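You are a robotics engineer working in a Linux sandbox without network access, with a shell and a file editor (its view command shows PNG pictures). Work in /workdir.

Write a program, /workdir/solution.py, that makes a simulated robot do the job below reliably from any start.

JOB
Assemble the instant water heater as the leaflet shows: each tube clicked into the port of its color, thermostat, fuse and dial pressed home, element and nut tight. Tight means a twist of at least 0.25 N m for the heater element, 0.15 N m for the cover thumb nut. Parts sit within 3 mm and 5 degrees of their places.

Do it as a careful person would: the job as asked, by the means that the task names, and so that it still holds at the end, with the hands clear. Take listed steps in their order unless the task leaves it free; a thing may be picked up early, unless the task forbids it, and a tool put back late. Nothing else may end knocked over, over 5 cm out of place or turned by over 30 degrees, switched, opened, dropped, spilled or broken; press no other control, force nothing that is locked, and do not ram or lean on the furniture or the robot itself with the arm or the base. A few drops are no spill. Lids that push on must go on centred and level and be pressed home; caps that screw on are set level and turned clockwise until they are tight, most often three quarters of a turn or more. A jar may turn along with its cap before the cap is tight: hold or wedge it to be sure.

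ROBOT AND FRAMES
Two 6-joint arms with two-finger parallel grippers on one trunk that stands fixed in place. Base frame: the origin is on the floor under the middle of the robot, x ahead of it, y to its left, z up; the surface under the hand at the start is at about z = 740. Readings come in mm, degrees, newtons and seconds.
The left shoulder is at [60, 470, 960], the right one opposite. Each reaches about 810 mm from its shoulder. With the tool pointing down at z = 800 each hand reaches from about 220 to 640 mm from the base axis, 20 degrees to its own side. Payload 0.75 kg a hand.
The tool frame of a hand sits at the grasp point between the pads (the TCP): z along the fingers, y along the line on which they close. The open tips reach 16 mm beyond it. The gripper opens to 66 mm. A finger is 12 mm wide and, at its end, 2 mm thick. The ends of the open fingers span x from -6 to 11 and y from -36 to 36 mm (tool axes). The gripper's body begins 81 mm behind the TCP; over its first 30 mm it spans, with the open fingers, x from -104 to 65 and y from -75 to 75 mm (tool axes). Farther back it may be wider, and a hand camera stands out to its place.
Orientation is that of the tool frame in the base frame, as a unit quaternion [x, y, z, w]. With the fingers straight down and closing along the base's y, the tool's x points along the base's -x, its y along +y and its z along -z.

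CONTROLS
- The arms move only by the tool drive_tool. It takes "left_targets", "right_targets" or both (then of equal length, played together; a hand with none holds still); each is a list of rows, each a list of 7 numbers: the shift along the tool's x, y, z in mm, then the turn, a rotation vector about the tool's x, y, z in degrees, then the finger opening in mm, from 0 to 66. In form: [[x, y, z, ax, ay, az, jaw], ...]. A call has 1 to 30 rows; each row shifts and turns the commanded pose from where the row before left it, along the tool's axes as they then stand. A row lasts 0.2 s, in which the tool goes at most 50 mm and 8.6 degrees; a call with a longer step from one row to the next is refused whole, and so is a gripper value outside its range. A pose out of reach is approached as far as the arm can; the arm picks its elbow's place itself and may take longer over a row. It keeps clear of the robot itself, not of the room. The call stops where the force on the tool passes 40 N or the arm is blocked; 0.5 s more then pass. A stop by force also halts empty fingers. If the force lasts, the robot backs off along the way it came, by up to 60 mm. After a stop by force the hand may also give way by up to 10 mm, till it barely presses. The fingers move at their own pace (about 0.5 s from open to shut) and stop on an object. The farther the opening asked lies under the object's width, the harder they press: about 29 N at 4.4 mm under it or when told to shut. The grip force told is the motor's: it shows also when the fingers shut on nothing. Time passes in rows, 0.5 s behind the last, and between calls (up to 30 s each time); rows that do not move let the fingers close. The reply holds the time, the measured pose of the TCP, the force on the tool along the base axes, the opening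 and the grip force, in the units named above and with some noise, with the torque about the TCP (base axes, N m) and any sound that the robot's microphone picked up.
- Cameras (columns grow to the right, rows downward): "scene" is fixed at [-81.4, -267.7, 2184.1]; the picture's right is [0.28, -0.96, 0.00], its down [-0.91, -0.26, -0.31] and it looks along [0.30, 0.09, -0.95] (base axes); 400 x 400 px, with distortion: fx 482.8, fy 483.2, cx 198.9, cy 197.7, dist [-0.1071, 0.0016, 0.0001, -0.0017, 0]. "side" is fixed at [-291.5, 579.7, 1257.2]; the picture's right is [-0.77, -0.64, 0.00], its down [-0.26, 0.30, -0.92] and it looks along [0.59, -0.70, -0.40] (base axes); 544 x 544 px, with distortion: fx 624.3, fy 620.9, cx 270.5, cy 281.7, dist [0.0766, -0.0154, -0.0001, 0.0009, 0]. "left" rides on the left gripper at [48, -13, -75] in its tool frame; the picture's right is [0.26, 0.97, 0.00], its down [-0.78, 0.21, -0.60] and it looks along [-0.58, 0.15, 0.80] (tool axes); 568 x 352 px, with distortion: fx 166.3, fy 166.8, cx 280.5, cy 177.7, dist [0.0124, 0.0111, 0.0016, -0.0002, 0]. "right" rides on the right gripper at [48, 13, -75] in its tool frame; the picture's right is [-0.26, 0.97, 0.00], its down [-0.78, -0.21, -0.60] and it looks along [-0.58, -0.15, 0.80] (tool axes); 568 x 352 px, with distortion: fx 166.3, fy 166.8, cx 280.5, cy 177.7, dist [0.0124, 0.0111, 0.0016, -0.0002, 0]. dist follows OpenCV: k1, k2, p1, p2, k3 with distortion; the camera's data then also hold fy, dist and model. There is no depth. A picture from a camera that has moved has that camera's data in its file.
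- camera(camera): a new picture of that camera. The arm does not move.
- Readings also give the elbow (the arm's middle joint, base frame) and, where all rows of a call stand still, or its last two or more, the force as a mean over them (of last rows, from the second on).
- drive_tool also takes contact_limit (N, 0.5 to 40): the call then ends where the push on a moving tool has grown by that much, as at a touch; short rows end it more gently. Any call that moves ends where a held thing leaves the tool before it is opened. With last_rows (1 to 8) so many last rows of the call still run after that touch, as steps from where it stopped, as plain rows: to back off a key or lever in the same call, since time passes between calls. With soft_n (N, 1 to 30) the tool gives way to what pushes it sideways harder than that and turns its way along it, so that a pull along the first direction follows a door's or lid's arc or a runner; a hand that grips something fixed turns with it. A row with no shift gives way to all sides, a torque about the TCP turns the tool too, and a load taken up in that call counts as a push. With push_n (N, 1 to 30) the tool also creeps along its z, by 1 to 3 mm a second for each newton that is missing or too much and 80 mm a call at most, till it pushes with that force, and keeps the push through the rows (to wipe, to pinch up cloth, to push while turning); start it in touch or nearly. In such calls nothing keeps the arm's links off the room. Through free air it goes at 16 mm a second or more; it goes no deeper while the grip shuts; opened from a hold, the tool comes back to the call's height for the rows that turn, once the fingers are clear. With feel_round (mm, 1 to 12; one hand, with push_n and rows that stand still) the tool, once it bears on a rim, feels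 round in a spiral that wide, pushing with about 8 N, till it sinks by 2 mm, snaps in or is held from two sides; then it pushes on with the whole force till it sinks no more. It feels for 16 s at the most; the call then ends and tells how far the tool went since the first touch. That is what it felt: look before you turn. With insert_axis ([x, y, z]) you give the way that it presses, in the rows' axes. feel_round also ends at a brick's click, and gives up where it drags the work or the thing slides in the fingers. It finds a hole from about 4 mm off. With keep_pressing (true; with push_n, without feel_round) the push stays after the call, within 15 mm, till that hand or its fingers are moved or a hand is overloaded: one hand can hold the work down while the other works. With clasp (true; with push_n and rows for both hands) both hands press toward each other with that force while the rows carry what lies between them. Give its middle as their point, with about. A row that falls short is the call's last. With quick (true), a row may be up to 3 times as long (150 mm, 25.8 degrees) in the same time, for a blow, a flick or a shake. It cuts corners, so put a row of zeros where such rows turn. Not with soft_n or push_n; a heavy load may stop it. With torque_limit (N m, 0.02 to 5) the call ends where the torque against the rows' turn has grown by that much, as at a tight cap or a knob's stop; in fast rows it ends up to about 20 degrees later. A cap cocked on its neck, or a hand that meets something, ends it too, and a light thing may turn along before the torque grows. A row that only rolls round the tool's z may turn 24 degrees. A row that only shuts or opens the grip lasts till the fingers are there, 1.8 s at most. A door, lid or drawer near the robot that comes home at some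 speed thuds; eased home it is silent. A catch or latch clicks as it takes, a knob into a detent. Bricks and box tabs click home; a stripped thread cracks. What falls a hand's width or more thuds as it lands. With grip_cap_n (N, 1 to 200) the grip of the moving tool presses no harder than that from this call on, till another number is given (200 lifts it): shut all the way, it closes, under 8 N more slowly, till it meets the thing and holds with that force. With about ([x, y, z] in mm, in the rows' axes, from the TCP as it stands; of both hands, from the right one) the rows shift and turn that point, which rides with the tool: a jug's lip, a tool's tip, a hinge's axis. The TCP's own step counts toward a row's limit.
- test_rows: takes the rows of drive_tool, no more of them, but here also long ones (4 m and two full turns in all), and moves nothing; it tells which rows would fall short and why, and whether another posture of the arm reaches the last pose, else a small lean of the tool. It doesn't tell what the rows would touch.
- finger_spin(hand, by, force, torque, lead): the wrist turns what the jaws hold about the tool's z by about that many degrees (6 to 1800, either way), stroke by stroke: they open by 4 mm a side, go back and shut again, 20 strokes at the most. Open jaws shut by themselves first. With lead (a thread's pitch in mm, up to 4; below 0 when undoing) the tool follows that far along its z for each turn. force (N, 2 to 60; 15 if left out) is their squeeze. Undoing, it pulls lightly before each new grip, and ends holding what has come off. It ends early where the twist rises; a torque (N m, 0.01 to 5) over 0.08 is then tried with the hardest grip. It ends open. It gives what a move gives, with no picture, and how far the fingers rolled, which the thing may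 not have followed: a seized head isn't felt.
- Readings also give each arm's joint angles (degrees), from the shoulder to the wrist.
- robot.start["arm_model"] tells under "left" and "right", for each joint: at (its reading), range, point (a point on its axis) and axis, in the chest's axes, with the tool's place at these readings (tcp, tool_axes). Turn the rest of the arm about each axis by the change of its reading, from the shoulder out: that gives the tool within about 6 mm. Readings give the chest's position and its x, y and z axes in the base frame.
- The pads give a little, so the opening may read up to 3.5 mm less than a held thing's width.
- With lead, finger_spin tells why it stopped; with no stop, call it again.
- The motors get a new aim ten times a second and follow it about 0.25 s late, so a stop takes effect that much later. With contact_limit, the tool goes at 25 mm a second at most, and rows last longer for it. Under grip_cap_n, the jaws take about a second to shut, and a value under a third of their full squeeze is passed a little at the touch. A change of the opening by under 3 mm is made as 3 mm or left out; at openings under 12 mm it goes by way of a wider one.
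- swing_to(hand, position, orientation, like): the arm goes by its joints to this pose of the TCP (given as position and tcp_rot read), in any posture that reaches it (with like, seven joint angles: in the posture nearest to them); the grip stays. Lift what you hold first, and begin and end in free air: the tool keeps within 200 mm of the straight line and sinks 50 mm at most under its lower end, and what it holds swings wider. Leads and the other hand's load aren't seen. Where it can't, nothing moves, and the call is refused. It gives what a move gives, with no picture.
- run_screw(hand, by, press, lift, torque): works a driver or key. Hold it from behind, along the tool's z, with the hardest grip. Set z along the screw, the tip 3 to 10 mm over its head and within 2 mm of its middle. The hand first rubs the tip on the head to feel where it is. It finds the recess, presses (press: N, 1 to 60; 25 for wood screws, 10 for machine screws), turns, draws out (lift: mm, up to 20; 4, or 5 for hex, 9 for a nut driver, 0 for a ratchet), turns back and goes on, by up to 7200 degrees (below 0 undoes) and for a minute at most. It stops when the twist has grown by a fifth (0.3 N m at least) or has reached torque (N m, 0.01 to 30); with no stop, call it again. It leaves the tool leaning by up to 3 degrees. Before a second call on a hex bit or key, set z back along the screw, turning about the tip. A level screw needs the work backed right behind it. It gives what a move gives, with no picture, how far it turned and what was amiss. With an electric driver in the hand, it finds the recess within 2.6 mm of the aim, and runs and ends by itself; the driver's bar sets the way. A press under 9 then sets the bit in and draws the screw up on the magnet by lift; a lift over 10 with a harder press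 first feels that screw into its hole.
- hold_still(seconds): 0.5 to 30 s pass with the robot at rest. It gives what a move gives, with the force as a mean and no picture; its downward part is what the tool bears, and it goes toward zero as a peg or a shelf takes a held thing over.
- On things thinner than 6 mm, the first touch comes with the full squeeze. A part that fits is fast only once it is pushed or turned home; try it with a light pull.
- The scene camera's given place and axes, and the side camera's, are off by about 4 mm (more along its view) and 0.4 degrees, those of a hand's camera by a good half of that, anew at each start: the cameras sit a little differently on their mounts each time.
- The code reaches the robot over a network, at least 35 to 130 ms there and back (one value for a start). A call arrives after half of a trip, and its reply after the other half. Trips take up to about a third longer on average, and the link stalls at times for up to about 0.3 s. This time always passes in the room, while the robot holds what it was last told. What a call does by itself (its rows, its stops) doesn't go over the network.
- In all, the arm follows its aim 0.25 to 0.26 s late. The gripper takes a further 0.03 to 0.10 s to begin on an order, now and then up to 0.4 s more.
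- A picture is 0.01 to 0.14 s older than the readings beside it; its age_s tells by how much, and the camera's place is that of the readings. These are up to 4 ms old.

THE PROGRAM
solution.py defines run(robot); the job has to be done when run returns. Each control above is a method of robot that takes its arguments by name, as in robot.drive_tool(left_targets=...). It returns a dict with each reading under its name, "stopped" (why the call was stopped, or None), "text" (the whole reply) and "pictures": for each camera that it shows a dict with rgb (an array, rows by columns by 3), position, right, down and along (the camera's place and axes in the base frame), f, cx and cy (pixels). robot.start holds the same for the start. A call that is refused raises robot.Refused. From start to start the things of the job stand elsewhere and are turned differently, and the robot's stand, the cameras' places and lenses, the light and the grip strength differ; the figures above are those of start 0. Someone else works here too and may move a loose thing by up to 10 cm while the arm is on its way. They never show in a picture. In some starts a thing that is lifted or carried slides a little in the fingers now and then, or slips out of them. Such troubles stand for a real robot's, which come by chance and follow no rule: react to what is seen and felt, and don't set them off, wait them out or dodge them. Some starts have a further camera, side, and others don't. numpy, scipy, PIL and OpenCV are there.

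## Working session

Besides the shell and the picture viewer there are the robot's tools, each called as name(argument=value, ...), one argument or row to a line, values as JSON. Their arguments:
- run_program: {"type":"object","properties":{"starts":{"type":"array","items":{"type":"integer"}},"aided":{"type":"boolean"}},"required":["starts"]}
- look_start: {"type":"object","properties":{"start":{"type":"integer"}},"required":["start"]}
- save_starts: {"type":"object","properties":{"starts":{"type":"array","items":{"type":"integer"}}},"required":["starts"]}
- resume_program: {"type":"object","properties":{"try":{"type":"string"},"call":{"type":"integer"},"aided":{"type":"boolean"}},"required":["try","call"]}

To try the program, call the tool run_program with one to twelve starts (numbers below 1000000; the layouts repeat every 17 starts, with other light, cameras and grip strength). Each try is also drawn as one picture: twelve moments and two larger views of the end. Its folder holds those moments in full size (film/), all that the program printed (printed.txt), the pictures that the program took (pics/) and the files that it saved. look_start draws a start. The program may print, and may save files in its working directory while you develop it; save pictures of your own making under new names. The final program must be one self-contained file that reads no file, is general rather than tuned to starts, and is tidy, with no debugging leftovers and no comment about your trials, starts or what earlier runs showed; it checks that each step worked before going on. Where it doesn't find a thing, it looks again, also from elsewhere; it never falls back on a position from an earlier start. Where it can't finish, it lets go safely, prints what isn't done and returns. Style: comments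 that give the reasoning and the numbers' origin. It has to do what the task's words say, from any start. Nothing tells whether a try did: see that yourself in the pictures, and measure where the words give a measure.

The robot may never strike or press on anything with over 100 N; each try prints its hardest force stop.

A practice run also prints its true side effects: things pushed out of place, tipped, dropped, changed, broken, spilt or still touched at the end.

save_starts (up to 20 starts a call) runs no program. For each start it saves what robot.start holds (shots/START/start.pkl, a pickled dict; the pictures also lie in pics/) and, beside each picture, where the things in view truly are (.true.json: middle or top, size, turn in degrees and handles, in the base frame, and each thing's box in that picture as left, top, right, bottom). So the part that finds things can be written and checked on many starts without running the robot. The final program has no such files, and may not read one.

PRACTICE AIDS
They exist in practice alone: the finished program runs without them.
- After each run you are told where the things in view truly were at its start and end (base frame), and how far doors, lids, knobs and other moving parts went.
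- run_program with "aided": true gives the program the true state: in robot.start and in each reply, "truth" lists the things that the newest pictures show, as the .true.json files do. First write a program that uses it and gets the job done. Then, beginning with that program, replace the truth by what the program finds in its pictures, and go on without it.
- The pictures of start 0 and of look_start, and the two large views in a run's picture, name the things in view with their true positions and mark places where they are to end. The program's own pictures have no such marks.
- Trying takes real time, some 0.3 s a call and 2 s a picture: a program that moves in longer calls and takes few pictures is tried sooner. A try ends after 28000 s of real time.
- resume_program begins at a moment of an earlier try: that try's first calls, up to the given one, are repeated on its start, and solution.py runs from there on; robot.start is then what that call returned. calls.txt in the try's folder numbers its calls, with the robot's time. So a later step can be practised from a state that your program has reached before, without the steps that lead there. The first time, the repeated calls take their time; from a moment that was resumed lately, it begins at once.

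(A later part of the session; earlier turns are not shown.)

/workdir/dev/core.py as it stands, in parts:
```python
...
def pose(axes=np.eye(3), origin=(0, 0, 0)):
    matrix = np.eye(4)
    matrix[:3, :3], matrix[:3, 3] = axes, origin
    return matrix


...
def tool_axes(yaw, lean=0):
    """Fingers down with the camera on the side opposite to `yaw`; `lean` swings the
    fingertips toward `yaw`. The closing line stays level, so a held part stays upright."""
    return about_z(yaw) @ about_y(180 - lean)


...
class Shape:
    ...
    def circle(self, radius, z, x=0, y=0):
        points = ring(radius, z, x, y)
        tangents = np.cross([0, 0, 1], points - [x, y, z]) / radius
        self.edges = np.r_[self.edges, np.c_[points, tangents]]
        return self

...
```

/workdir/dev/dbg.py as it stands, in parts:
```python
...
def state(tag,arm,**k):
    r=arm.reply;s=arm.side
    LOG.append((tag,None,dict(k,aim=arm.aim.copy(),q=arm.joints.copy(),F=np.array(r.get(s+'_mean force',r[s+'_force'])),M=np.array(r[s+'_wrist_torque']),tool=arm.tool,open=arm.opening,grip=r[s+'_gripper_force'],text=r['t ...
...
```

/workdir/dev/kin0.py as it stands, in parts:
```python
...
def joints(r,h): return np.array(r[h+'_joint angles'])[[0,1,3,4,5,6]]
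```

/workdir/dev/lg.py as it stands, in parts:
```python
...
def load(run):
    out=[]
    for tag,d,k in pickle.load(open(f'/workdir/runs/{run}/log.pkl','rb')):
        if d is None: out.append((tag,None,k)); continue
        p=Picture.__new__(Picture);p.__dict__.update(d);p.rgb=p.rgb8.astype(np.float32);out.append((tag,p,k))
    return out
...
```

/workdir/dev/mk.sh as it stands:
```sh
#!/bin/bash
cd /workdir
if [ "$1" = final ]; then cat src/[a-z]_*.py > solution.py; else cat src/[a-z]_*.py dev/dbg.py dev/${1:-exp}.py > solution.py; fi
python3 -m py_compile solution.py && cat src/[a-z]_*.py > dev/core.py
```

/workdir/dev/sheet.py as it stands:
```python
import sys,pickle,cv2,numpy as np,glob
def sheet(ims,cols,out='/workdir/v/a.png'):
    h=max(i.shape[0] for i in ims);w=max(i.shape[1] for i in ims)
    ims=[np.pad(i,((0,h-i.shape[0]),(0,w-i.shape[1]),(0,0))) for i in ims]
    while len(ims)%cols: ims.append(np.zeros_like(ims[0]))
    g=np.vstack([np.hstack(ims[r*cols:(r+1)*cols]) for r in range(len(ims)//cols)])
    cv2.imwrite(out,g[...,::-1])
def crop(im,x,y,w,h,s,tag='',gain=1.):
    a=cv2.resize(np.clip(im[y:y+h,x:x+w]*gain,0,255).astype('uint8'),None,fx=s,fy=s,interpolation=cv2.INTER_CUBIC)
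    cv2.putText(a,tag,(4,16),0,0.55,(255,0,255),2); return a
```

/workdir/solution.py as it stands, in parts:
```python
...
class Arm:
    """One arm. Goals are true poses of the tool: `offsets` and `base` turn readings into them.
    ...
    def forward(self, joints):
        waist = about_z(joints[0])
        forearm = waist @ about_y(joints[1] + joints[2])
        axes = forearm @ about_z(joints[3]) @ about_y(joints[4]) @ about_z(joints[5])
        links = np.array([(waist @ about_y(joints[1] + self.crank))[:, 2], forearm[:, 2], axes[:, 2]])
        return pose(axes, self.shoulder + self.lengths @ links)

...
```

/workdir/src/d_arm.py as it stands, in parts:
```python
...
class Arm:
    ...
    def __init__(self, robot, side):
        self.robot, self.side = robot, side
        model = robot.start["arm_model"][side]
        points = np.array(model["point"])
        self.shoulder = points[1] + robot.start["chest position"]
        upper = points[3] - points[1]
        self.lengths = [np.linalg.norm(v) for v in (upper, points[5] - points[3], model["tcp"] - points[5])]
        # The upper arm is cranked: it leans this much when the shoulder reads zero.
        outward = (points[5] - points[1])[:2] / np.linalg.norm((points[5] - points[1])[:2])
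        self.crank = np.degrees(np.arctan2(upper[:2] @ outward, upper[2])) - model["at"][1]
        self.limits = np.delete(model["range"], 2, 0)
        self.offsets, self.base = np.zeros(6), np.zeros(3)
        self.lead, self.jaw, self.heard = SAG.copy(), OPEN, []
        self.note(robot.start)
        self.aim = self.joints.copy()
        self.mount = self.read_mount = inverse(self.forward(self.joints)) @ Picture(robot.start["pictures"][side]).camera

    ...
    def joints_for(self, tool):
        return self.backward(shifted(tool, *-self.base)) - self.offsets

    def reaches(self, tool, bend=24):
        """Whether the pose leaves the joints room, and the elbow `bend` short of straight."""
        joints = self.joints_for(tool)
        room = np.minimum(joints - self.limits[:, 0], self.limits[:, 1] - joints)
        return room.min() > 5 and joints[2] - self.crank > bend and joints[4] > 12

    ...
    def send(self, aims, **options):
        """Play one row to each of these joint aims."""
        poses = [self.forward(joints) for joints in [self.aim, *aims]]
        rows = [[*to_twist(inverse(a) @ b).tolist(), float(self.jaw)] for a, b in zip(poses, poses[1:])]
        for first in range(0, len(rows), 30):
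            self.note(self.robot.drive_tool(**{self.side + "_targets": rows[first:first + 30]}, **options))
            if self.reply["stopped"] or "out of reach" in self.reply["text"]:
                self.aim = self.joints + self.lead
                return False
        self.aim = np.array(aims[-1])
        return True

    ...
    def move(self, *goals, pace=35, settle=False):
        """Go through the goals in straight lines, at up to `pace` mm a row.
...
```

View /workdir/v/a.png

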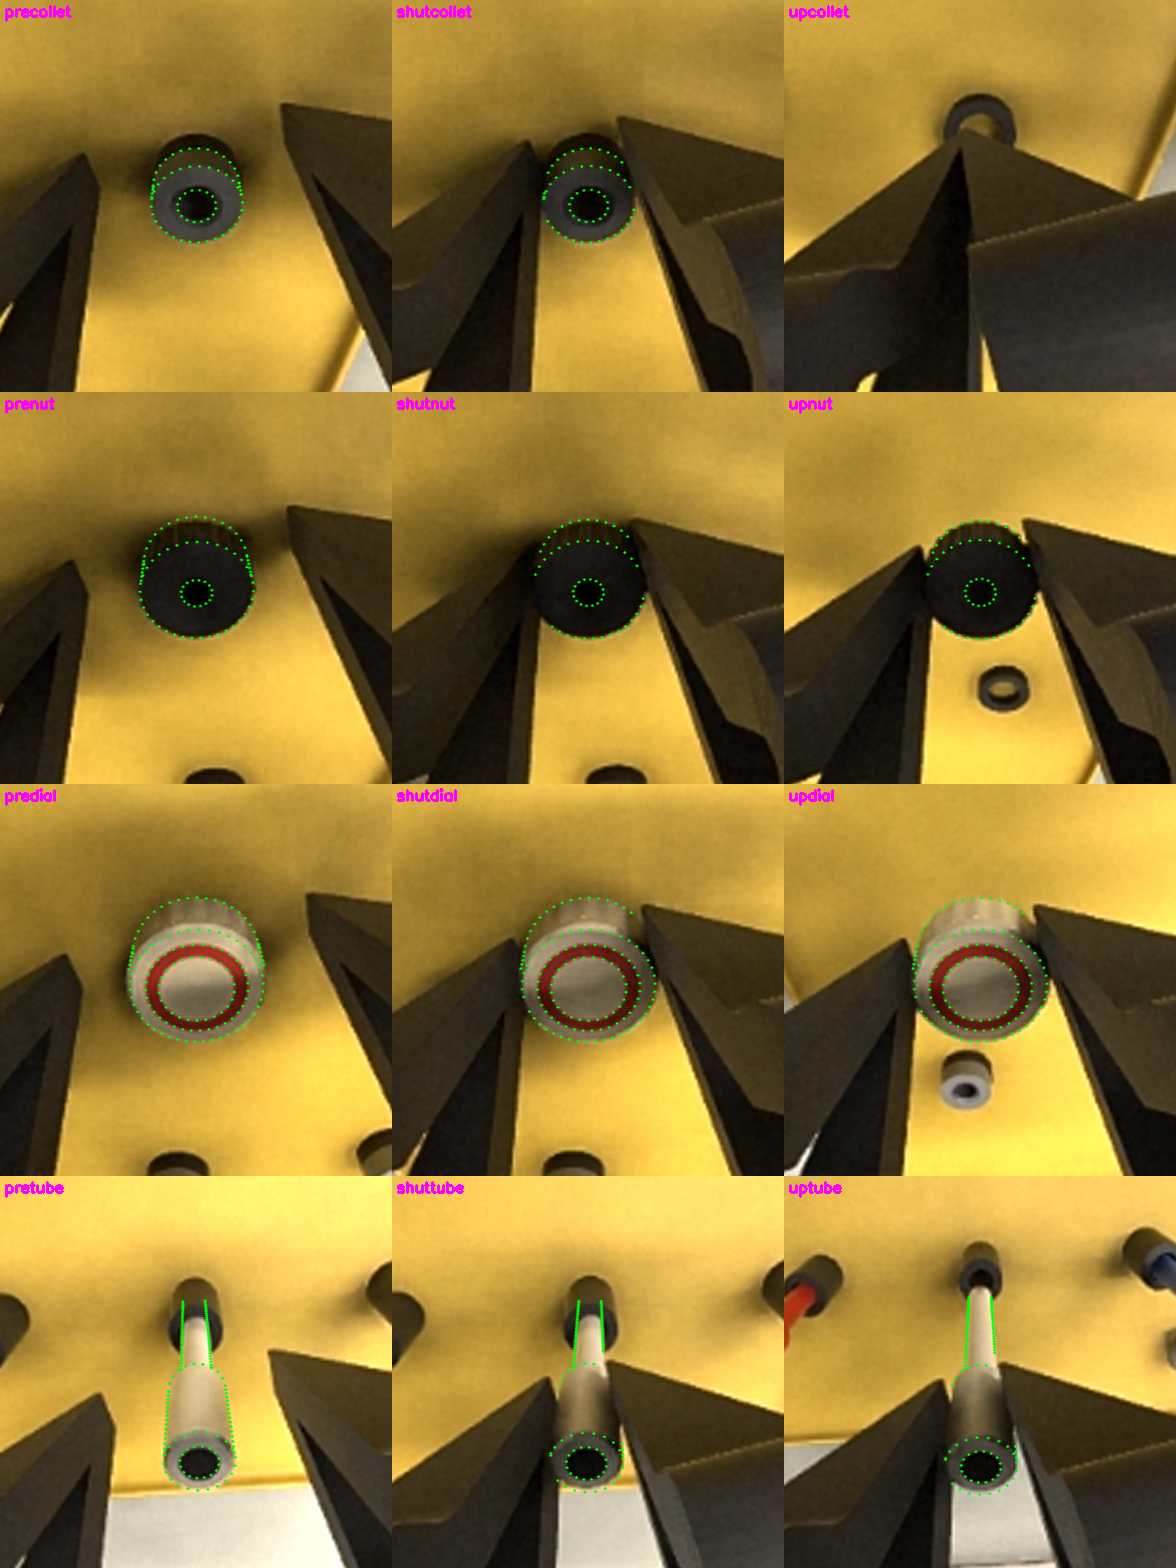

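```bash
cd /workdir && cat > dev/fake.py <<'EOF'
from lg import *
class FakeRobot:
    def __init__(s,n): s.start=pickle.load(open(f'/workdir/shots/{n}/start.pkl','rb'))
def fullJ(A,q):
    T=A.forward(q);J=[]
    for e in np.eye(6):
        T2=A.forward(q+.01*e);J.append(np.r_[(T2[:3,3]-T[:3,3])/1000,Rotation.from_matrix(T2[:3,:3]@T[:3,:3].T).as_rotvec()]/np.radians(.01))
    return np.array(J).T
EOF
cat > dev/t1.py <<'EOF'
from fake import *
A=Arm(FakeRobot(12),'right')
L=load('008_start12')
D=[];T=[]
for tag,p,k in L[:20]:
    if p is None and not k['stopped']:
        tau=-fullJ(A,k['q']).T@np.r_[k['F'],k['M']];d=k['aim']-k['q'];print(tag,d,tau);D.append(d);T.append(tau)
EOF
python3 dev/t1.py; grep -n "" runs/005_start0/solution.py | sed -n '/def run/,$p' | head -60
```

```text
free [ 0.08 -0.78  0.71  0.42 -0.81  0.18] [-0.24  0.03 -0.33 -0.08 -0.34 -0.  ]
touch [ 0.25 -0.    0.86  0.62 -1.06  0.19] [ 0.1   4.88  2.97  0.33 -0.19  0.22]
k1 [ 0.28  1.19  1.36  0.61 -0.7   0.05] [ 0.33  7.43  4.52  0.27 -0.04 -0.01]
k2 [ 0.23  2.23  2.09  0.78 -0.61 -0.06] [ 0.32 12.74  9.07  0.26  0.85  0.05]
k3 [ 0.28  3.34  2.7   0.72 -0.39  0.  ] [ 0.55 16.88 11.51  0.35  0.8  -0.02]
j0 [ 1.61  3.31  2.73  1.1  -0.44 -0.3 ] [ 1.86 15.87  9.95  0.89  0.23 -0.  ]
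j0 [-1.09  3.31  2.74  0.33 -0.36  0.02] [-1.35 15.79  9.63 -0.34  0.02  0.09]
j1 [ 0.71  2.39  2.58  0.66 -0.16 -0.07] [ 1.03 13.72 10.52  0.42  1.51 -0.21]
j2 [ 0.68  3.07  1.92  0.72 -0.78 -0.09] [ 0.7  13.83  6.24  0.28 -1.67 -0.08]
j3 [ 0.94  2.94  3.34  1.58 -1.09  0.15] [ 1.   16.06  9.22  0.74 -0.4   0.06]
j3 [ 0.24  3.03  3.17  0.27 -0.86 -0.24] [ 0.08 18.24 12.54  0.11  1.07 -0.16]
j4 [ 0.49  3.01  3.22  1.17  0.49 -0.03] [ 0.8  15.05 10.16  0.66  1.05 -0.02]
j5 [ 0.56  3.21  2.89  1.1  -0.51  0.67] [ 0.58 16.67 11.61  0.73  0.96  0.26]
j5 [ 0.57  3.05  3.16  0.95 -0.86 -0.65] [ 0.83 13.8   6.15  0.28 -1.58 -0.27]
k0 [ 0.52 -0.05  0.96  0.9  -1.1   0.46] [ 0.69  1.91 -1.3   0.37 -1.74  0.06]
55:def run(robot):
56:    b=B(robot)
57:    b.go('left',[300,350,1000],DOWN)
58:    h='right';K=Kin(robot.start,h)
59:    b.go(h,[520,-250,1000],DOWN)
60:    b.go(h,[520,-220,920],Rz(30)@DOWN,still=2)
61:    q0=K.ik(*b.cmd[h],joints(b.last,h))
62:    def path(qs):
63:        rows=[]
64:        for q in qs:
65:            p,R,_=K.fk(q);rr=b.rows(h,p,R,step=49);rows+=rr;b.cmd[h]=(p,R)
66:        b.last=robot.drive_tool(right_targets=rows)
67:    rng=np.random.default_rng(0)
68:    db=np.array([.38,.85,-.65,.25,-.25,.2])
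69:    rec={}
70:    for name,amps in [('none',[]),('a',[2,-1.8,1.6,-1.4,1.2,-1,.8,-.6]),('b',[2,2,-1.7,-1.7,1.4,1.4,-1.2,-1.2,1,1,-.8,-.8]),('c',[3*(-1)**i*(1-i/18) for i in range(14)]),('d',[1.6*(-1)**i*(1-i/30) for i in range(14)]),('e',[2.2*(-1)**i*(1-i/36) for i in range(26)])]:
71:        E=[];EQ=[]
72:        for k in range(10):
73:            q=q0+rng.uniform(-1,1,6)*(1.5 if k%2 else .5)
74:            path([q+a*db for a in amps]+[q])
75:            p,R=b.pose(h);E.append(Rz(-30)@(p-K.fk(q)[0]));EQ.append(K.ik(p,R,q)-q)
76:        print(name,np.mean(E,0).round(2),np.std(E,0).round(2),np.mean(EQ,0).round(2),np.std(EQ,0).round(2),b.last['t'])
77:    # fingers
78:    b.go(h,[560,-250,900],DOWN)
79:    for j in(66,55,45,35,25,15,5,0):
80:        r=b.go(h,*b.cmd[h],jaw=j,still=2);b.pic(h,'jaw');b.log[-1][2]['move']=r;print(r['right_grip_width'])
81:    b.go(h,[400,-300,1000],DOWN)
82:    b.go(h,[130,-50,1000],Rz(60)@DOWN)
83:    b.go(h,[130,-50,900],Rz(60)@DOWN);b.pic(h,'stand')
84:    for k in range(14):
85:        r=b.go(h,b.cmd[h][0]-[0,0,12],b.cmd[h][1],still=2)
86:        if abs(r['right_position'][2]-b.cmd[h][0][2])>22: break
87:    print(r['text']);b.pic(h,'stand');b.pic('side','stand')
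88:    b.go(h,b.cmd[h][0]+[0,0,150],b.cmd[h][1])
89:    b.save()
```

```bash
cd /workdir && python3 - <<'EOF'
s=open('src/d_arm.py').read()
s=s.replace("self.aim = self.joints + self.lead\n                return False","self.aim = self.joints.copy()\n                return False")
open('src/d_arm.py','w').write(s)
EOF
cat > dev/exp.py <<'EOF'
def main(robot):
    L,R=Arm(robot,'left'),Arm(robot,'right')
    rng=np.random.default_rng(1)
    R.move(pose(tool_axes(0),(400,-470,980)))
    def go(dq,n,tag,wait=0):
        s=R.aim.copy();q0=R.joints.copy();u=np.arange(1,n+1)/n;u=u*u*(3-2*u)
        R.send([s+dq*k for k in u]+[s+dq]*wait);state(tag,R,q0=q0,a0=s,n=n,wait=wait)
    for k in range(36):
        while 1:
            h=rng.uniform(-25,8);r=rng.uniform(260,540);z=rng.uniform(830 if h<-20 else 930,1000)
            if h<-20: z=max(z,900)
            G=pose(tool_axes(h+rng.uniform(-100,100),rng.choice([0,0,20])),(60+r*np.cos(np.radians(h)),-470+r*np.sin(np.radians(h)),z))
            if R.reaches(G): break
        dq=R.joints_for(G)-R.aim
        go(dq,int(np.abs(dq)[[0,3,5]].sum()/4+np.abs(dq[[1,2,4]]).sum()/4)+4,'long')
        sg=rng.choice([-1,1],6)
        go(sg*rng.uniform(2,3,6),6,'mid')
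        go(sg*0,1,'rest',1)
        go(-sg*rng.uniform(2,3,6),[3,6,12][k%3],'mid')
        go(-sg*rng.uniform(.05,.7,6),3,'tiny')
        go(-sg*rng.uniform(.05,.7,6),3,'tiny')
EOF
dev/mk.sh
```

```text
(no output)
```

run_program(
  starts=[12,5],
  aided=true,
)

```text
start 12: the program ran to its end; ended at 613 s after 252 calls; force stops 0; side effects: none; picture: runs/009_start12/film.png
truly, at the start (base frame, mm): instant heater case middle [369.0, -122.0, 839.0], turned -114.0 degrees; heater gasket middle [345.0, 223.0, 748.0], turned -89.0 degrees; port collet middle [401.0, -320.0, 751.0], turned -86.0 degrees; port collet middle [406.0, -390.0, 751.0], turned -86.0 degrees; port collet middle [411.0, -460.0, 751.0], turned -86.0 degrees; wiring cover middle [535.0, 155.0, 768.0], turned -89.0 degrees; heater element middle [351.0, 83.0, 790.0], turned -89.0 degrees; thermostat middle [350.0, 153.0, 766.0], turned -89.0 degrees; thermal fuse middle [420.0, 224.0, 752.0], turned -89.0 degrees; cover thumb nut middle [323.0, -346.0, 750.0], turned -86.0 degrees; thermostat dial middle [330.0, -445.0, 751.0], turned -86.0 degrees; blue inlet tube middle [501.0, -313.0, 794.0], turned -86.0 degrees; white vent tube middle [506.0, -383.0, 794.0], turned -86.0 degrees; red outlet tube middle [511.0, -452.0, 794.0], turned -86.0 degrees; tube tray middle [426.0, -388.0, 757.0], turned -86.0 degrees; heater tray middle [450.0, 154.0, 778.0], turned -89.0 degrees
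truly, at the end (base frame, mm): instant heater case middle [369.0, -122.0, 839.0], turned -114.0 degrees; heater gasket middle [345.0, 223.0, 748.0], turned -89.0 degrees; port collet middle [401.0, -320.0, 751.0], turned -86.0 degrees; port collet middle [406.0, -390.0, 751.0], turned -86.0 degrees; port collet middle [411.0, -460.0, 751.0], turned -86.0 degrees; wiring cover middle [535.0, 155.0, 768.0], turned -89.0 degrees; heater element middle [351.0, 83.0, 790.0], turned -89.0 degrees; thermostat middle [350.0, 153.0, 766.0], turned -89.0 degrees; thermal fuse middle [420.0, 224.0, 752.0], turned -89.0 degrees; cover thumb nut middle [323.0, -346.0, 750.0], turned -86.0 degrees; thermostat dial middle [330.0, -445.0, 751.0], turned -86.0 degrees; blue inlet tube middle [501.0, -313.0, 794.0], turned -86.0 degrees; white vent tube middle [506.0, -383.0, 794.0], turned -86.0 degrees; red outlet tube middle [511.0, -452.0, 794.0], turned -86.0 degrees; tube tray middle [426.0, -388.0, 757.0], turned -86.0 degrees; heater tray middle [450.0, 154.0, 778.0], turned -89.0 degrees

start 5: the program ran to its end; ended at 584 s after 247 calls; force stops 0; side effects: none; picture: runs/009_start5/film.png
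truly, at the start (base frame, mm): instant heater case middle [460.0, -72.0, 839.0], turned -58.0 degrees; heater gasket middle [354.0, 288.0, 748.0], turned -96.0 degrees; port collet middle [396.0, -265.0, 751.0], turned -91.0 degrees; port collet middle [394.0, -335.0, 751.0], turned -91.0 degrees; port collet middle [393.0, -404.0, 751.0], turned -91.0 degrees; wiring cover middle [501.0, 168.0, 768.0], turned 11.0 degrees; heater element middle [344.0, 148.0, 790.0], turned -96.0 degrees; thermostat middle [351.0, 218.0, 766.0], turned -96.0 degrees; thermal fuse middle [428.0, 280.0, 752.0], turned -96.0 degrees; cover thumb nut middle [316.0, -283.0, 750.0], turned -91.0 degrees; thermostat dial middle [313.0, -382.0, 751.0], turned -91.0 degrees; blue inlet tube middle [496.0, -267.0, 794.0], turned -91.0 degrees; white vent tube middle [494.0, -337.0, 794.0], turned -91.0 degrees; red outlet tube middle [492.0, -407.0, 794.0], turned -91.0 degrees; heater tray middle [451.0, 207.0, 778.0], turned -96.0 degrees; tube tray middle [414.0, -335.0, 757.0], turned -91.0 degrees
truly, at the end (base frame, mm): instant heater case middle [460.0, -72.0, 839.0], turned -58.0 degrees; heater gasket middle [354.0, 288.0, 748.0], turned -96.0 degrees; port collet middle [396.0, -265.0, 751.0], turned -91.0 degrees; port collet middle [394.0, -335.0, 751.0], turned -91.0 degrees; port collet middle [393.0, -404.0, 751.0], turned -91.0 degrees; wiring cover middle [501.0, 168.0, 768.0], turned 11.0 degrees; heater element middle [344.0, 148.0, 790.0], turned -96.0 degrees; thermostat middle [351.0, 218.0, 766.0], turned -96.0 degrees; thermal fuse middle [428.0, 280.0, 752.0], turned -96.0 degrees; cover thumb nut middle [316.0, -283.0, 750.0], turned -91.0 degrees; thermostat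 dial middle [313.0, -382.0, 751.0], turned -91.0 degrees; blue inlet tube middle [496.0, -267.0, 794.0], turned -91.0 degrees; white vent tube middle [494.0, -337.0, 794.0], turned -91.0 degrees; red outlet tube middle [492.0, -407.0, 794.0], turned -91.0 degrees; tube tray middle [414.0, -335.0, 757.0], turned -91.0 degrees; heater tray middle [451.0, 207.0, 778.0], turned -96.0 degrees
```

```bash
cd /workdir && cat > dev/t1.py <<'EOF'
from fake import *
import matplotlib;matplotlib.use('Agg');import matplotlib.pyplot as plt
fig,ax=plt.subplots(4,6,figsize=(19,11))
for row,s in enumerate((12,5)):
    A=Arm(FakeRobot(s),'right');L=load(f'009_start{s}')
    K=[k for t,p,k in L];tags=np.array([t for t,p,k in L]);q=np.array([k['q'] for k in K]);a=np.array([k['aim'] for k in K]);q0=np.array([k['q0'] for k in K]);a0=np.array([k['a0'] for k in K]);n=np.array([k['n'] for k in K])
    d=a-q;mv=q-q0
    print('rest drift',np.abs(mv[tags=='rest']).mean(0).round(3),np.abs(mv[tags=='rest']).max(0).round(3))
    for j in range(6):
        for tg,c in(('long','r'),('mid','b'),('tiny','g')):
            i=tags==tg;ax[2*row,j].plot(np.clip(mv[i,j],-4,4),d[i,j],c+'.')
            x=[np.hypot(*(k['tool'][:2,3]-A.shoulder[:2])) if j<2 else (k['q'][5] if j>2 else 300*np.sin(np.radians(k['q'][1]+k['q'][2]))) for k in K]
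            ax[2*row+1,j].plot(np.array(x)[i],d[i,j],c+'.')
plt.tight_layout();plt.savefig('v/a.png',dpi=85)
EOF
python3 dev/t1.py
```

```text
Traceback (most recent call last):
  File "/workdir/dev/t1.py", line 2, in <module>
    import matplotlib;matplotlib.use('Agg');import matplotlib.pyplot as plt
    ^^^^^^^^^^^^^^^^^
ModuleNotFoundError: No module named 'matplotlib'
```

View /workdir/v/a.png

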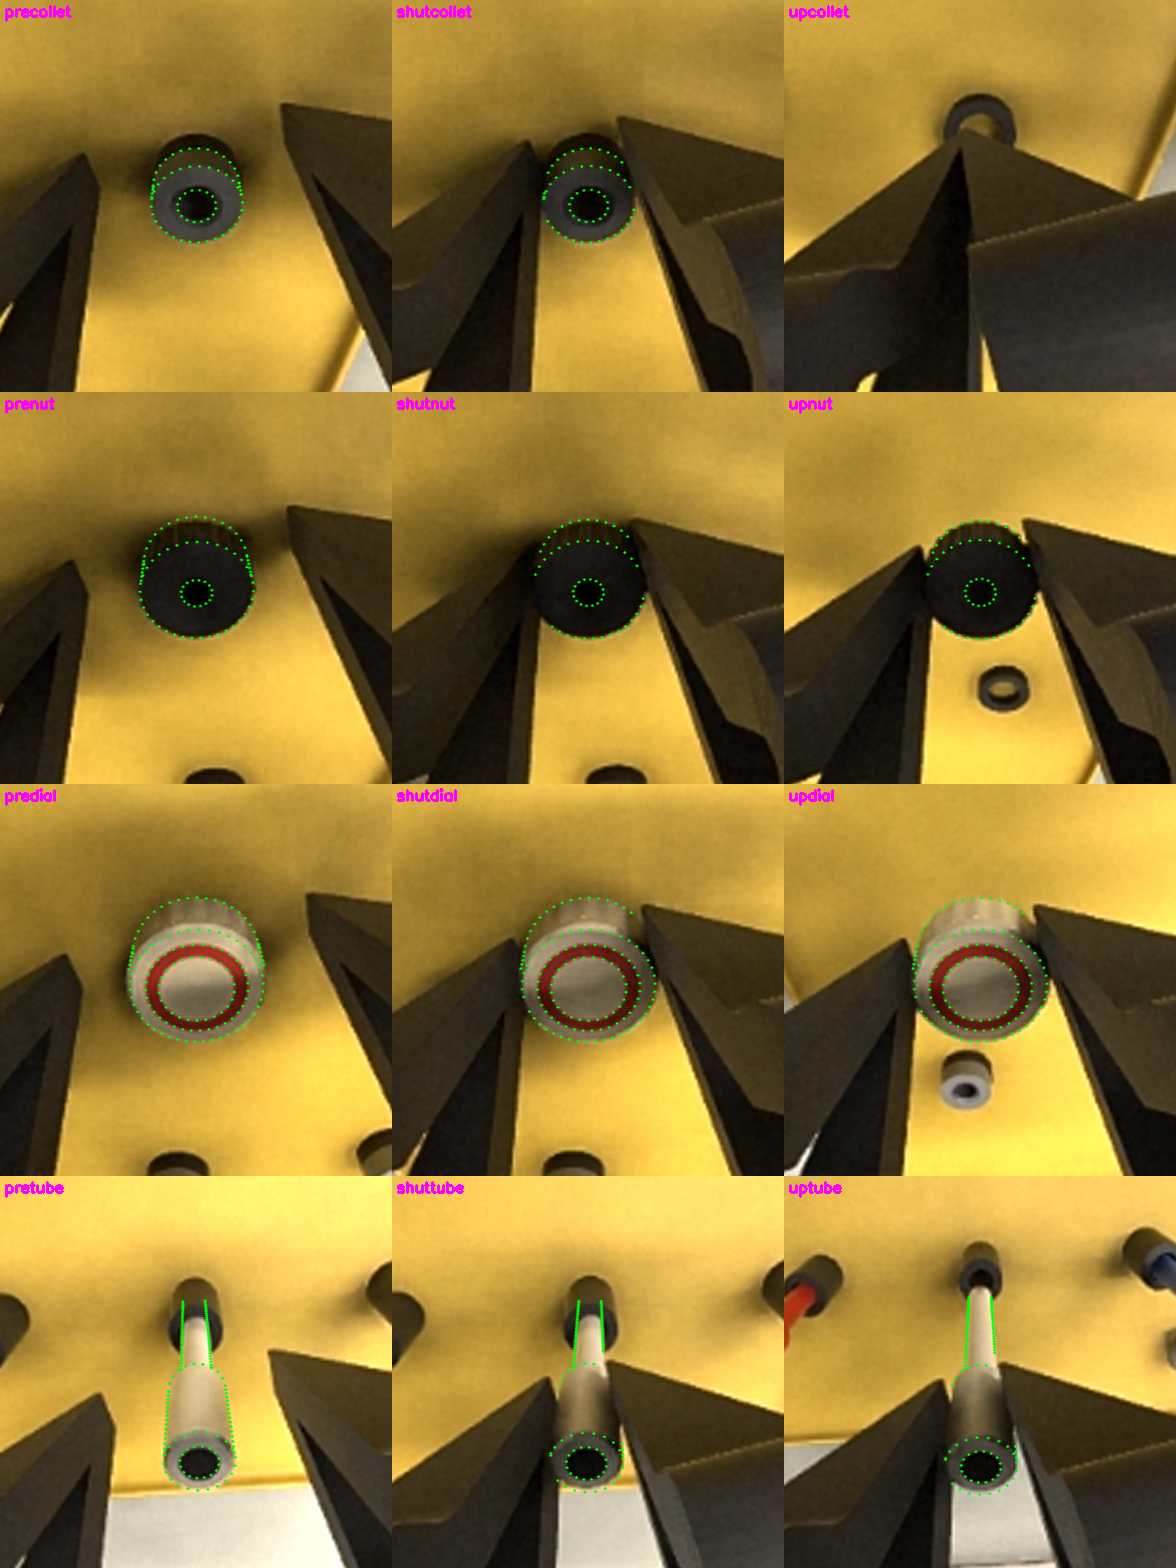

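```bash
cd /workdir && cat >> dev/sheet.py <<'EOF'
def plot(series,title='',w=270,h=220,line=False):
    im=np.full((h,w,3),255,'uint8');X=np.concatenate([np.ravel(s[0]) for s in series]);Y=np.concatenate([np.ravel(s[1]) for s in series])
    x0,x1,y0,y1=X.min(),X.max()+1e-9,Y.min(),Y.max()+1e-9
    for x,y,c in series:
        P=np.c_[35+(np.array(x)-x0)/(x1-x0)*(w-42),h-18-(np.array(y)-y0)/(y1-y0)*(h-36)].astype(int)
        for p in P: cv2.circle(im,tuple(p.tolist()),2,c,-1)
        if line: cv2.polylines(im,[P.reshape(-1,1,2).astype(np.int32)],False,c)
    for t,p in(('%.2f'%y1,(0,22)),('%.2f'%y0,(0,h-18)),('%.1f'%x0,(30,h-4)),('%.1f'%x1,(w-40,h-4)),(title,(60,11))): cv2.putText(im,t,p,0,.38,(0,0,0))
    return im
EOF
cat > dev/t1.py <<'EOF'
from fake import *
ims=[]
for row,s in enumerate((12,5)):
    A=Arm(FakeRobot(s),'right');L=load(f'009_start{s}')
    K=[k for t,p,k in L];tags=np.array([t for t,p,k in L]);q=np.array([k['q'] for k in K]);a=np.array([k['aim'] for k in K]);q0=np.array([k['q0'] for k in K]);a0=np.array([k['a0'] for k in K]);n=np.array([k['n'] for k in K])
    d=a-q;mv=q-q0
    print('rest drift',np.abs(mv[tags=='rest']).mean(0).round(3),np.abs(mv[tags=='rest']).max(0).round(3))
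    C=(('long',(255,0,0)),('mid',(0,0,255)),('tiny',(0,160,0)))
    ims+=[plot([(np.clip(mv[tags==t,j],-4,4),d[tags==t,j],c) for t,c in C],f'J{j+1} d vs move') for j in range(6)]
    for j in range(6):
        x=np.array([np.hypot(*(k['tool'][:2,3]-A.shoulder[:2])) if j<2 else (k['q'][5] if j>2 else 300*np.sin(np.radians(k['q'][1]+k['q'][2]))) for k in K])
        ims.append(plot([(x[tags==t],d[tags==t,j],c) for t,c in C],'vs posture'))
sheet(ims,6)
EOF
python3 dev/t1.py
```

```text
rest drift [0.02 0.04 0.06 0.03 0.06 0.04] [0.07 0.15 0.23 0.18 0.3  0.22]
rest drift [0.04 0.04 0.05 0.04 0.06 0.05] [0.21 0.12 0.24 0.23 0.24 0.21]
```

View /workdir/v/a.png

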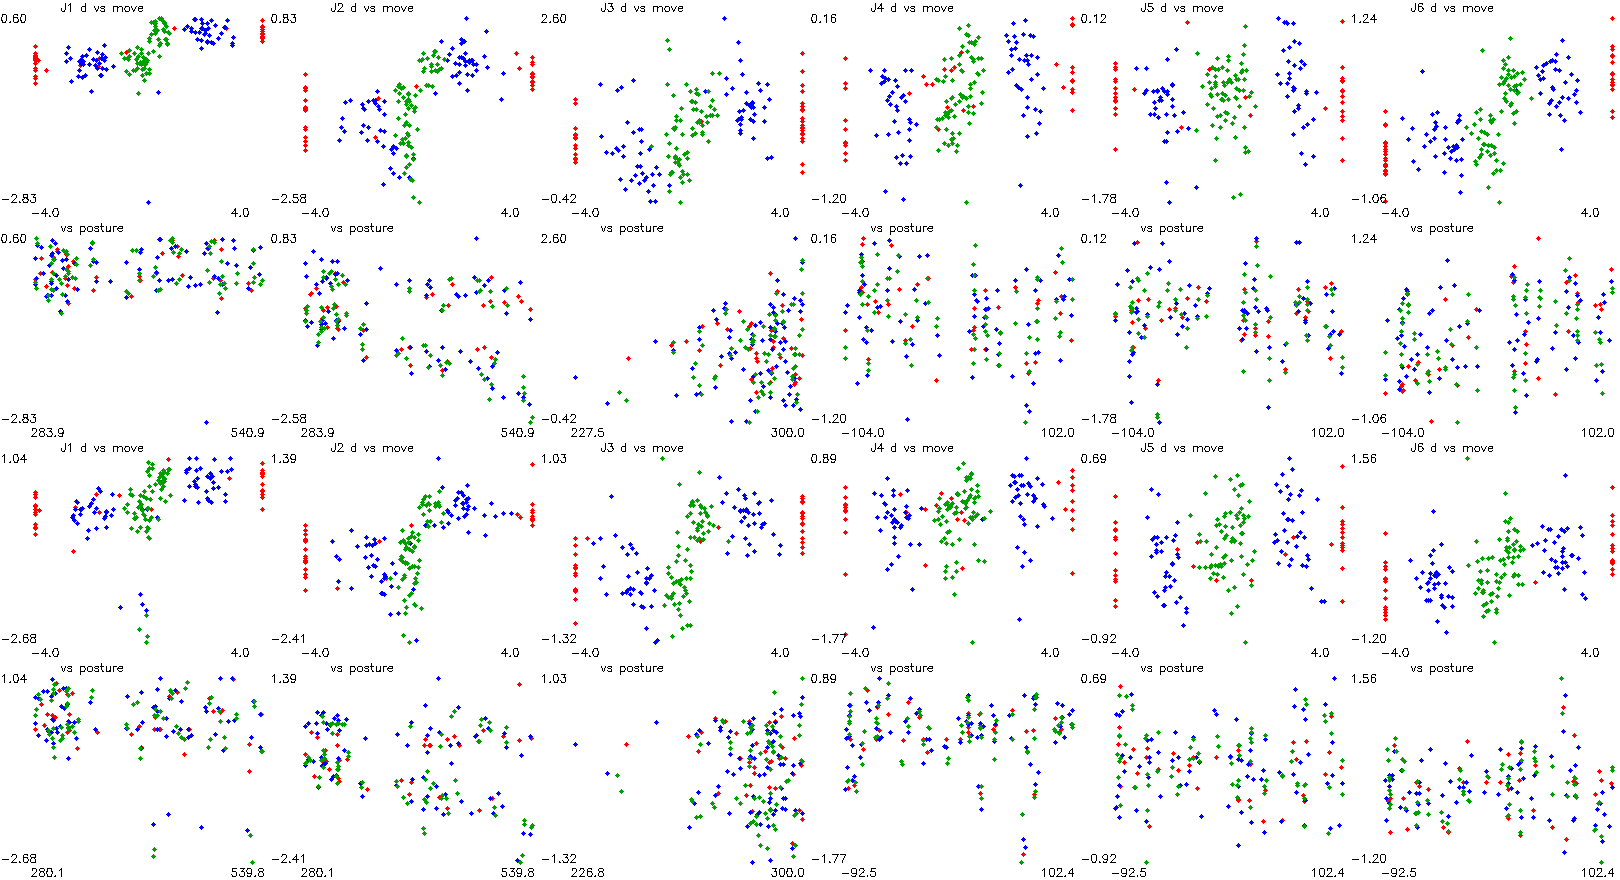

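```bash
cd /workdir && cat > dev/t1.py <<'EOF'
from fake import *
for s in (12,5):
    A=Arm(FakeRobot(s),'right');L=load(f'009_start{s}')
    if s==12:
      for t,p,k in L[6:24]: print(t.ljust(5),k['n'],'cmd',k['aim']-k['a0'],'d',k['aim']-k['q'])
    K=[k for t,p,k in L];tags=np.array([t for t,p,k in L]);q=np.array([k['q'] for k in K]);a=np.array([k['aim'] for k in K]);a0=np.array([k['a0'] for k in K])
    d=(a-q).reshape(36,6,6);sg=np.sign(a-a0).reshape(36,6,6)
    b=(d[:,1]-d[:,3])/2*sg[:,1];print('band',np.median(b,0),'spread',1.48*np.median(abs(b-np.median(b,0)),0))
    for i in (4,5):
        e=(d[:,i]-d[:,3])*sg[:,3];print('tiny',np.median(e,0),1.48*np.median(abs(e-np.median(e,0)),0))
    print([k['text'][-200:] for k in K if abs(k['aim'][0]-k['q'][0])>1.5][:1])
EOF
python3 dev/t1.py
```

```text
long  13 cmd [  2.99 -11.13  14.03  -1.23  -0.98   6.15] d [ 0.4  -1.23  0.19 -0.34  0.07  0.53]
mid   6 cmd [-2.06 -2.64  2.85  2.59  2.26 -2.84] d [-0.13 -1.27  0.29 -0.19  0.07 -0.12]
rest  1 cmd [0. 0. 0. 0. 0. 0.] d [-0.13 -1.29  0.32 -0.18 -0.11 -0.12]
mid   6 cmd [ 2.51  2.51 -2.75 -2.15 -2.82  2.68] d [ 0.49 -0.18 -0.04 -0.62 -0.6   0.59]
tiny  3 cmd [ 0.56  0.17 -0.57 -0.17 -0.1   0.61] d [ 0.43 -0.17  0.04 -0.53 -0.29  0.54]
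tiny  3 cmd [ 0.61  0.62 -0.36 -0.23 -0.05  0.47] d [ 0.31 -0.14 -0.1  -0.27 -0.31  0.31]
long  56 cmd [  8.71  -2.78  11.05 -19.52 -15.2  152.97] d [ 0.39 -1.39  0.69 -0.33 -0.53  0.55]
mid   6 cmd [2.48 2.89 2.42 2.59 2.02 2.67] d [ 0.31  0.1   0.94 -0.16 -0.55  0.46]
rest  1 cmd [0. 0. 0. 0. 0. 0.] d [ 0.3   0.05  0.83 -0.15 -0.55  0.47]
mid   12 cmd [-2.92 -2.83 -2.89 -2.66 -2.25 -2.77] d [-0.26 -1.55  0.42 -0.69 -0.88 -0.06]
tiny  3 cmd [-0.19 -0.59 -0.09 -0.59 -0.16 -0.29] d [-0.25 -1.5   0.39 -0.59 -0.56 -0.04]
tiny  3 cmd [-0.26 -0.5  -0.17 -0.31 -0.05 -0.22] d [-0.34 -1.41  0.29 -0.46 -0.38  0.02]
long  43 cmd [-16.13 -32.04  36.78  20.44   5.24 -45.91] d [-0.06 -0.23  0.06 -0.37  0.09 -0.09]
mid   6 cmd [-2.87  2.63  2.81  2.34 -2.54 -2.2 ] d [-0.15  0.11  0.62 -0.43 -0.3   0.03]
rest  1 cmd [0. 0. 0. 0. 0. 0.] d [-0.22  0.03  0.66 -0.32 -0.38 -0.08]
mid   3 cmd [ 3.   -2.24 -2.26 -2.07  2.26  2.76] d [ 0.46 -0.8  -0.41 -0.67  0.12  0.58]
tiny  3 cmd [ 0.5  -0.13 -0.29 -0.32  0.48  0.35] d [ 0.6  -0.56 -0.42 -0.74  0.04  0.58]
tiny  3 cmd [ 0.43 -0.6  -0.52 -0.29  0.34  0.29] d [ 0.5  -0.44 -0.25 -0.56 -0.16  0.66]
band [0.31 0.56 0.42 0.17 0.14 0.37] spread [0.1  0.15 0.18 0.1  0.18 0.14]
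tiny [ 0.07 -0.01 -0.1  -0.   -0.1  -0.01] [0.11 0.16 0.2  0.16 0.28 0.23]
tiny [-0.01 -0.12 -0.1  -0.05 -0.09 -0.08] [0.18 0.27 0.27 0.22 0.29 0.34]
['pper arm leant on something, up to 33 N\nchest position: [0.0, 1.5, 959.9]\nchest axes: [[1.0, 0.0, 0.0002], [0.0, 1.0, -0.0015], [-0.0002, 0.0015, 1.0]]\nhardest press of base, trunk or arm so far: 32 N']
band [0.36 0.57 0.42 0.15 0.18 0.24] spread [0.07 0.2  0.14 0.14 0.12 0.13]
tiny [ 0.06 -0.06 -0.03 -0.01 -0.06  0.03] [0.12 0.13 0.18 0.18 0.23 0.2 ]
tiny [ 0.05 -0.03 -0.02 -0.04 -0.06  0.02] [0.16 0.15 0.19 0.3  0.24 0.32]
['n something, up to 15 N\nchest position: [0.3, 0.2, 960.0]\nchest axes: [[1.0, 0.0, -0.0002], [0.0, 1.0, -0.0003], [0.0002, 0.0003, 1.0]]\nhardest press of base, trunk or arm so far: 47 N\nstops so far: 2']
```

```bash
cd /workdir && cat > dev/t1.py <<'EOF'
from fake import *
for s in (12,5):
    L=load(f'009_start{s}');n=0
    for t,p,k in L:
        ls=[l for l in k['text'].split('\n') if 'leant' in l or 'stopped' in l or 'out of' in l]
        if ls and t in('long',): print(s,t,np.round(k['q']),ls[0][:120],[l for l in k['text'].split('\n') if 'right_elbow' in l]);n+=1
    print(sorted([(round(k['q'][0]),round(k['q'][1])) for t,p,k in L if t=='long'])[:22])
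EOF
python3 dev/t1.py
```

```text
12 long [ -25.   32.   65.   20.   88. -104.] the right upper arm leant on something, up to 11 N ['right_elbow: [248.9, -556.0, 1184.0]']
[(-25, 32), (-24, 27), (-23, -8), (-23, -5), (-22, 7), (-21, -11), (-18, 15), (-12, -15), (-12, -7), (-11, -10), (-11, 21), (-11, 23), (-10, -9), (-9, -15), (-8, 37), (-7, 1), (-7, 12), (-7, 15), (-7, 31), (-6, 1), (-5, -8), (-5, 26)]
5 long [-18.  10.  99.   1.  65. -25.] the right upper arm leant on something, up to 44 N ['right_elbow: [166.0, -505.3, 1245.0]']
5 long [-11.  21.  81.   0.  77.  -5.] the right upper arm leant on something, up to 43 N ['right_elbow: [222.0, -500.0, 1218.1]']
5 long [-12.  18.  93.   9.  71. -66.] the right upper arm leant on something, up to 38 N ['right_elbow: [203.9, -500.8, 1228.1]']
5 long [-17.  11.  90.   2.  75.   6.] the right upper arm leant on something, up to 43 N ['right_elbow: [170.1, -504.1, 1243.1]']
5 long [-11.  22.  77. -11.  64.  35.] the right upper arm leant on something, up to 33 N ['right_elbow: [223.2, -501.1, 1216.8]']
[(-24, -9), (-23, -6), (-22, -11), (-18, 10), (-17, 11), (-13, -15), (-12, -7), (-12, 18), (-11, -10), (-11, 21), (-11, 22), (-10, -10), (-10, 21), (-9, -15), (-8, 37), (-7, 0), (-7, 12), (-7, 15), (-7, 30), (-6, -8), (-6, 0), (-5, 26)]
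```

View /workdir/runs/009_start12/film.png

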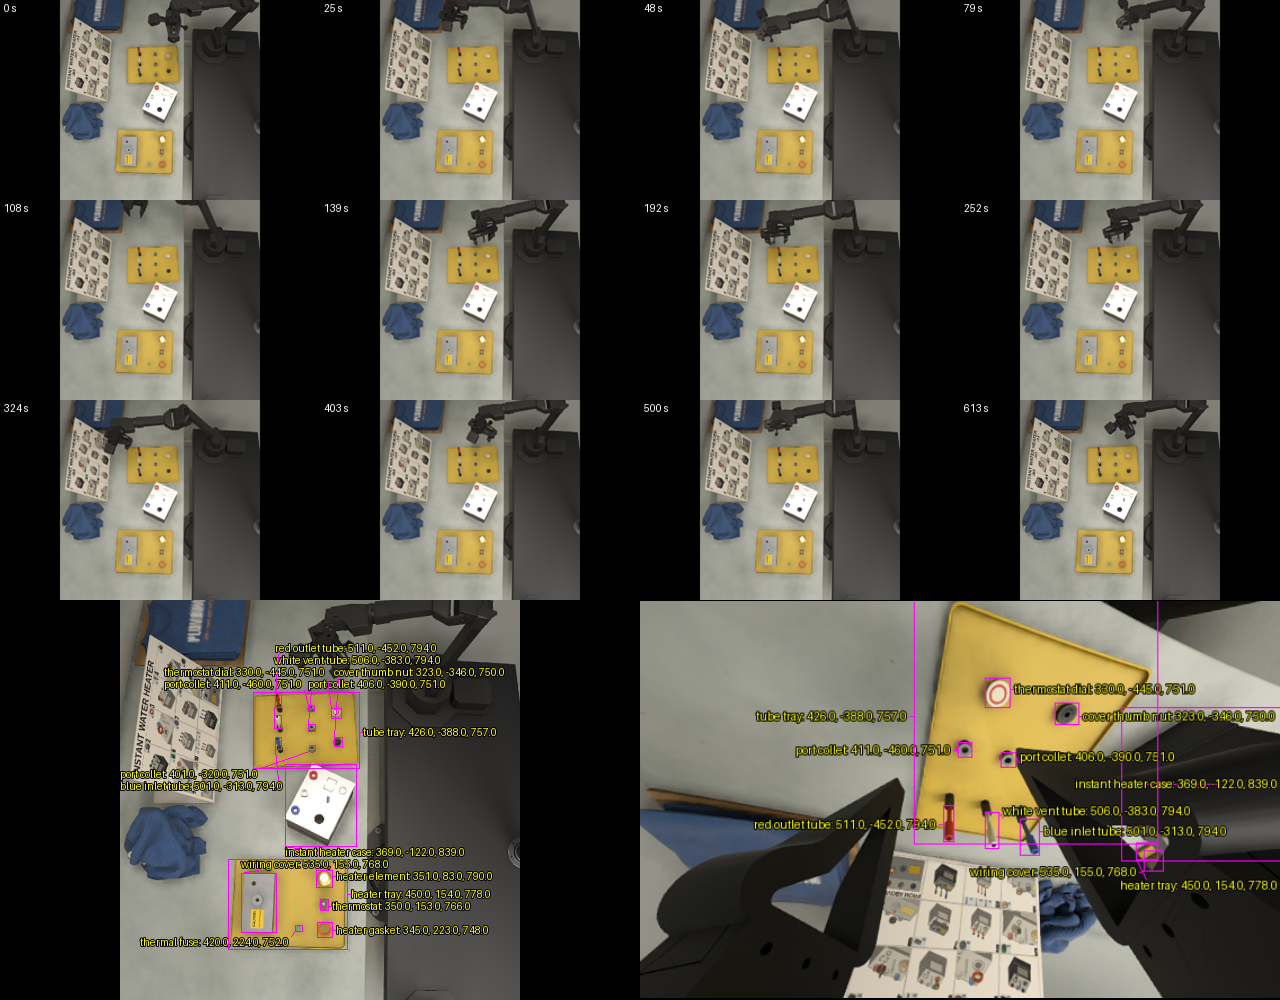

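```bash
cd /workdir && cat > dev/t1.py <<'EOF'
from fake import *
ims=[]
for s in range(17):
    st=FakeRobot(s).start
    if 'side' in st['pictures'] and len(ims)<6: ims.append(crop(st['pictures']['side']['rgb'],0,0,544,544,.9,str(s),1.3))
sheet(ims,3)
EOF
python3 dev/t1.py
```

```text
(no output)
```

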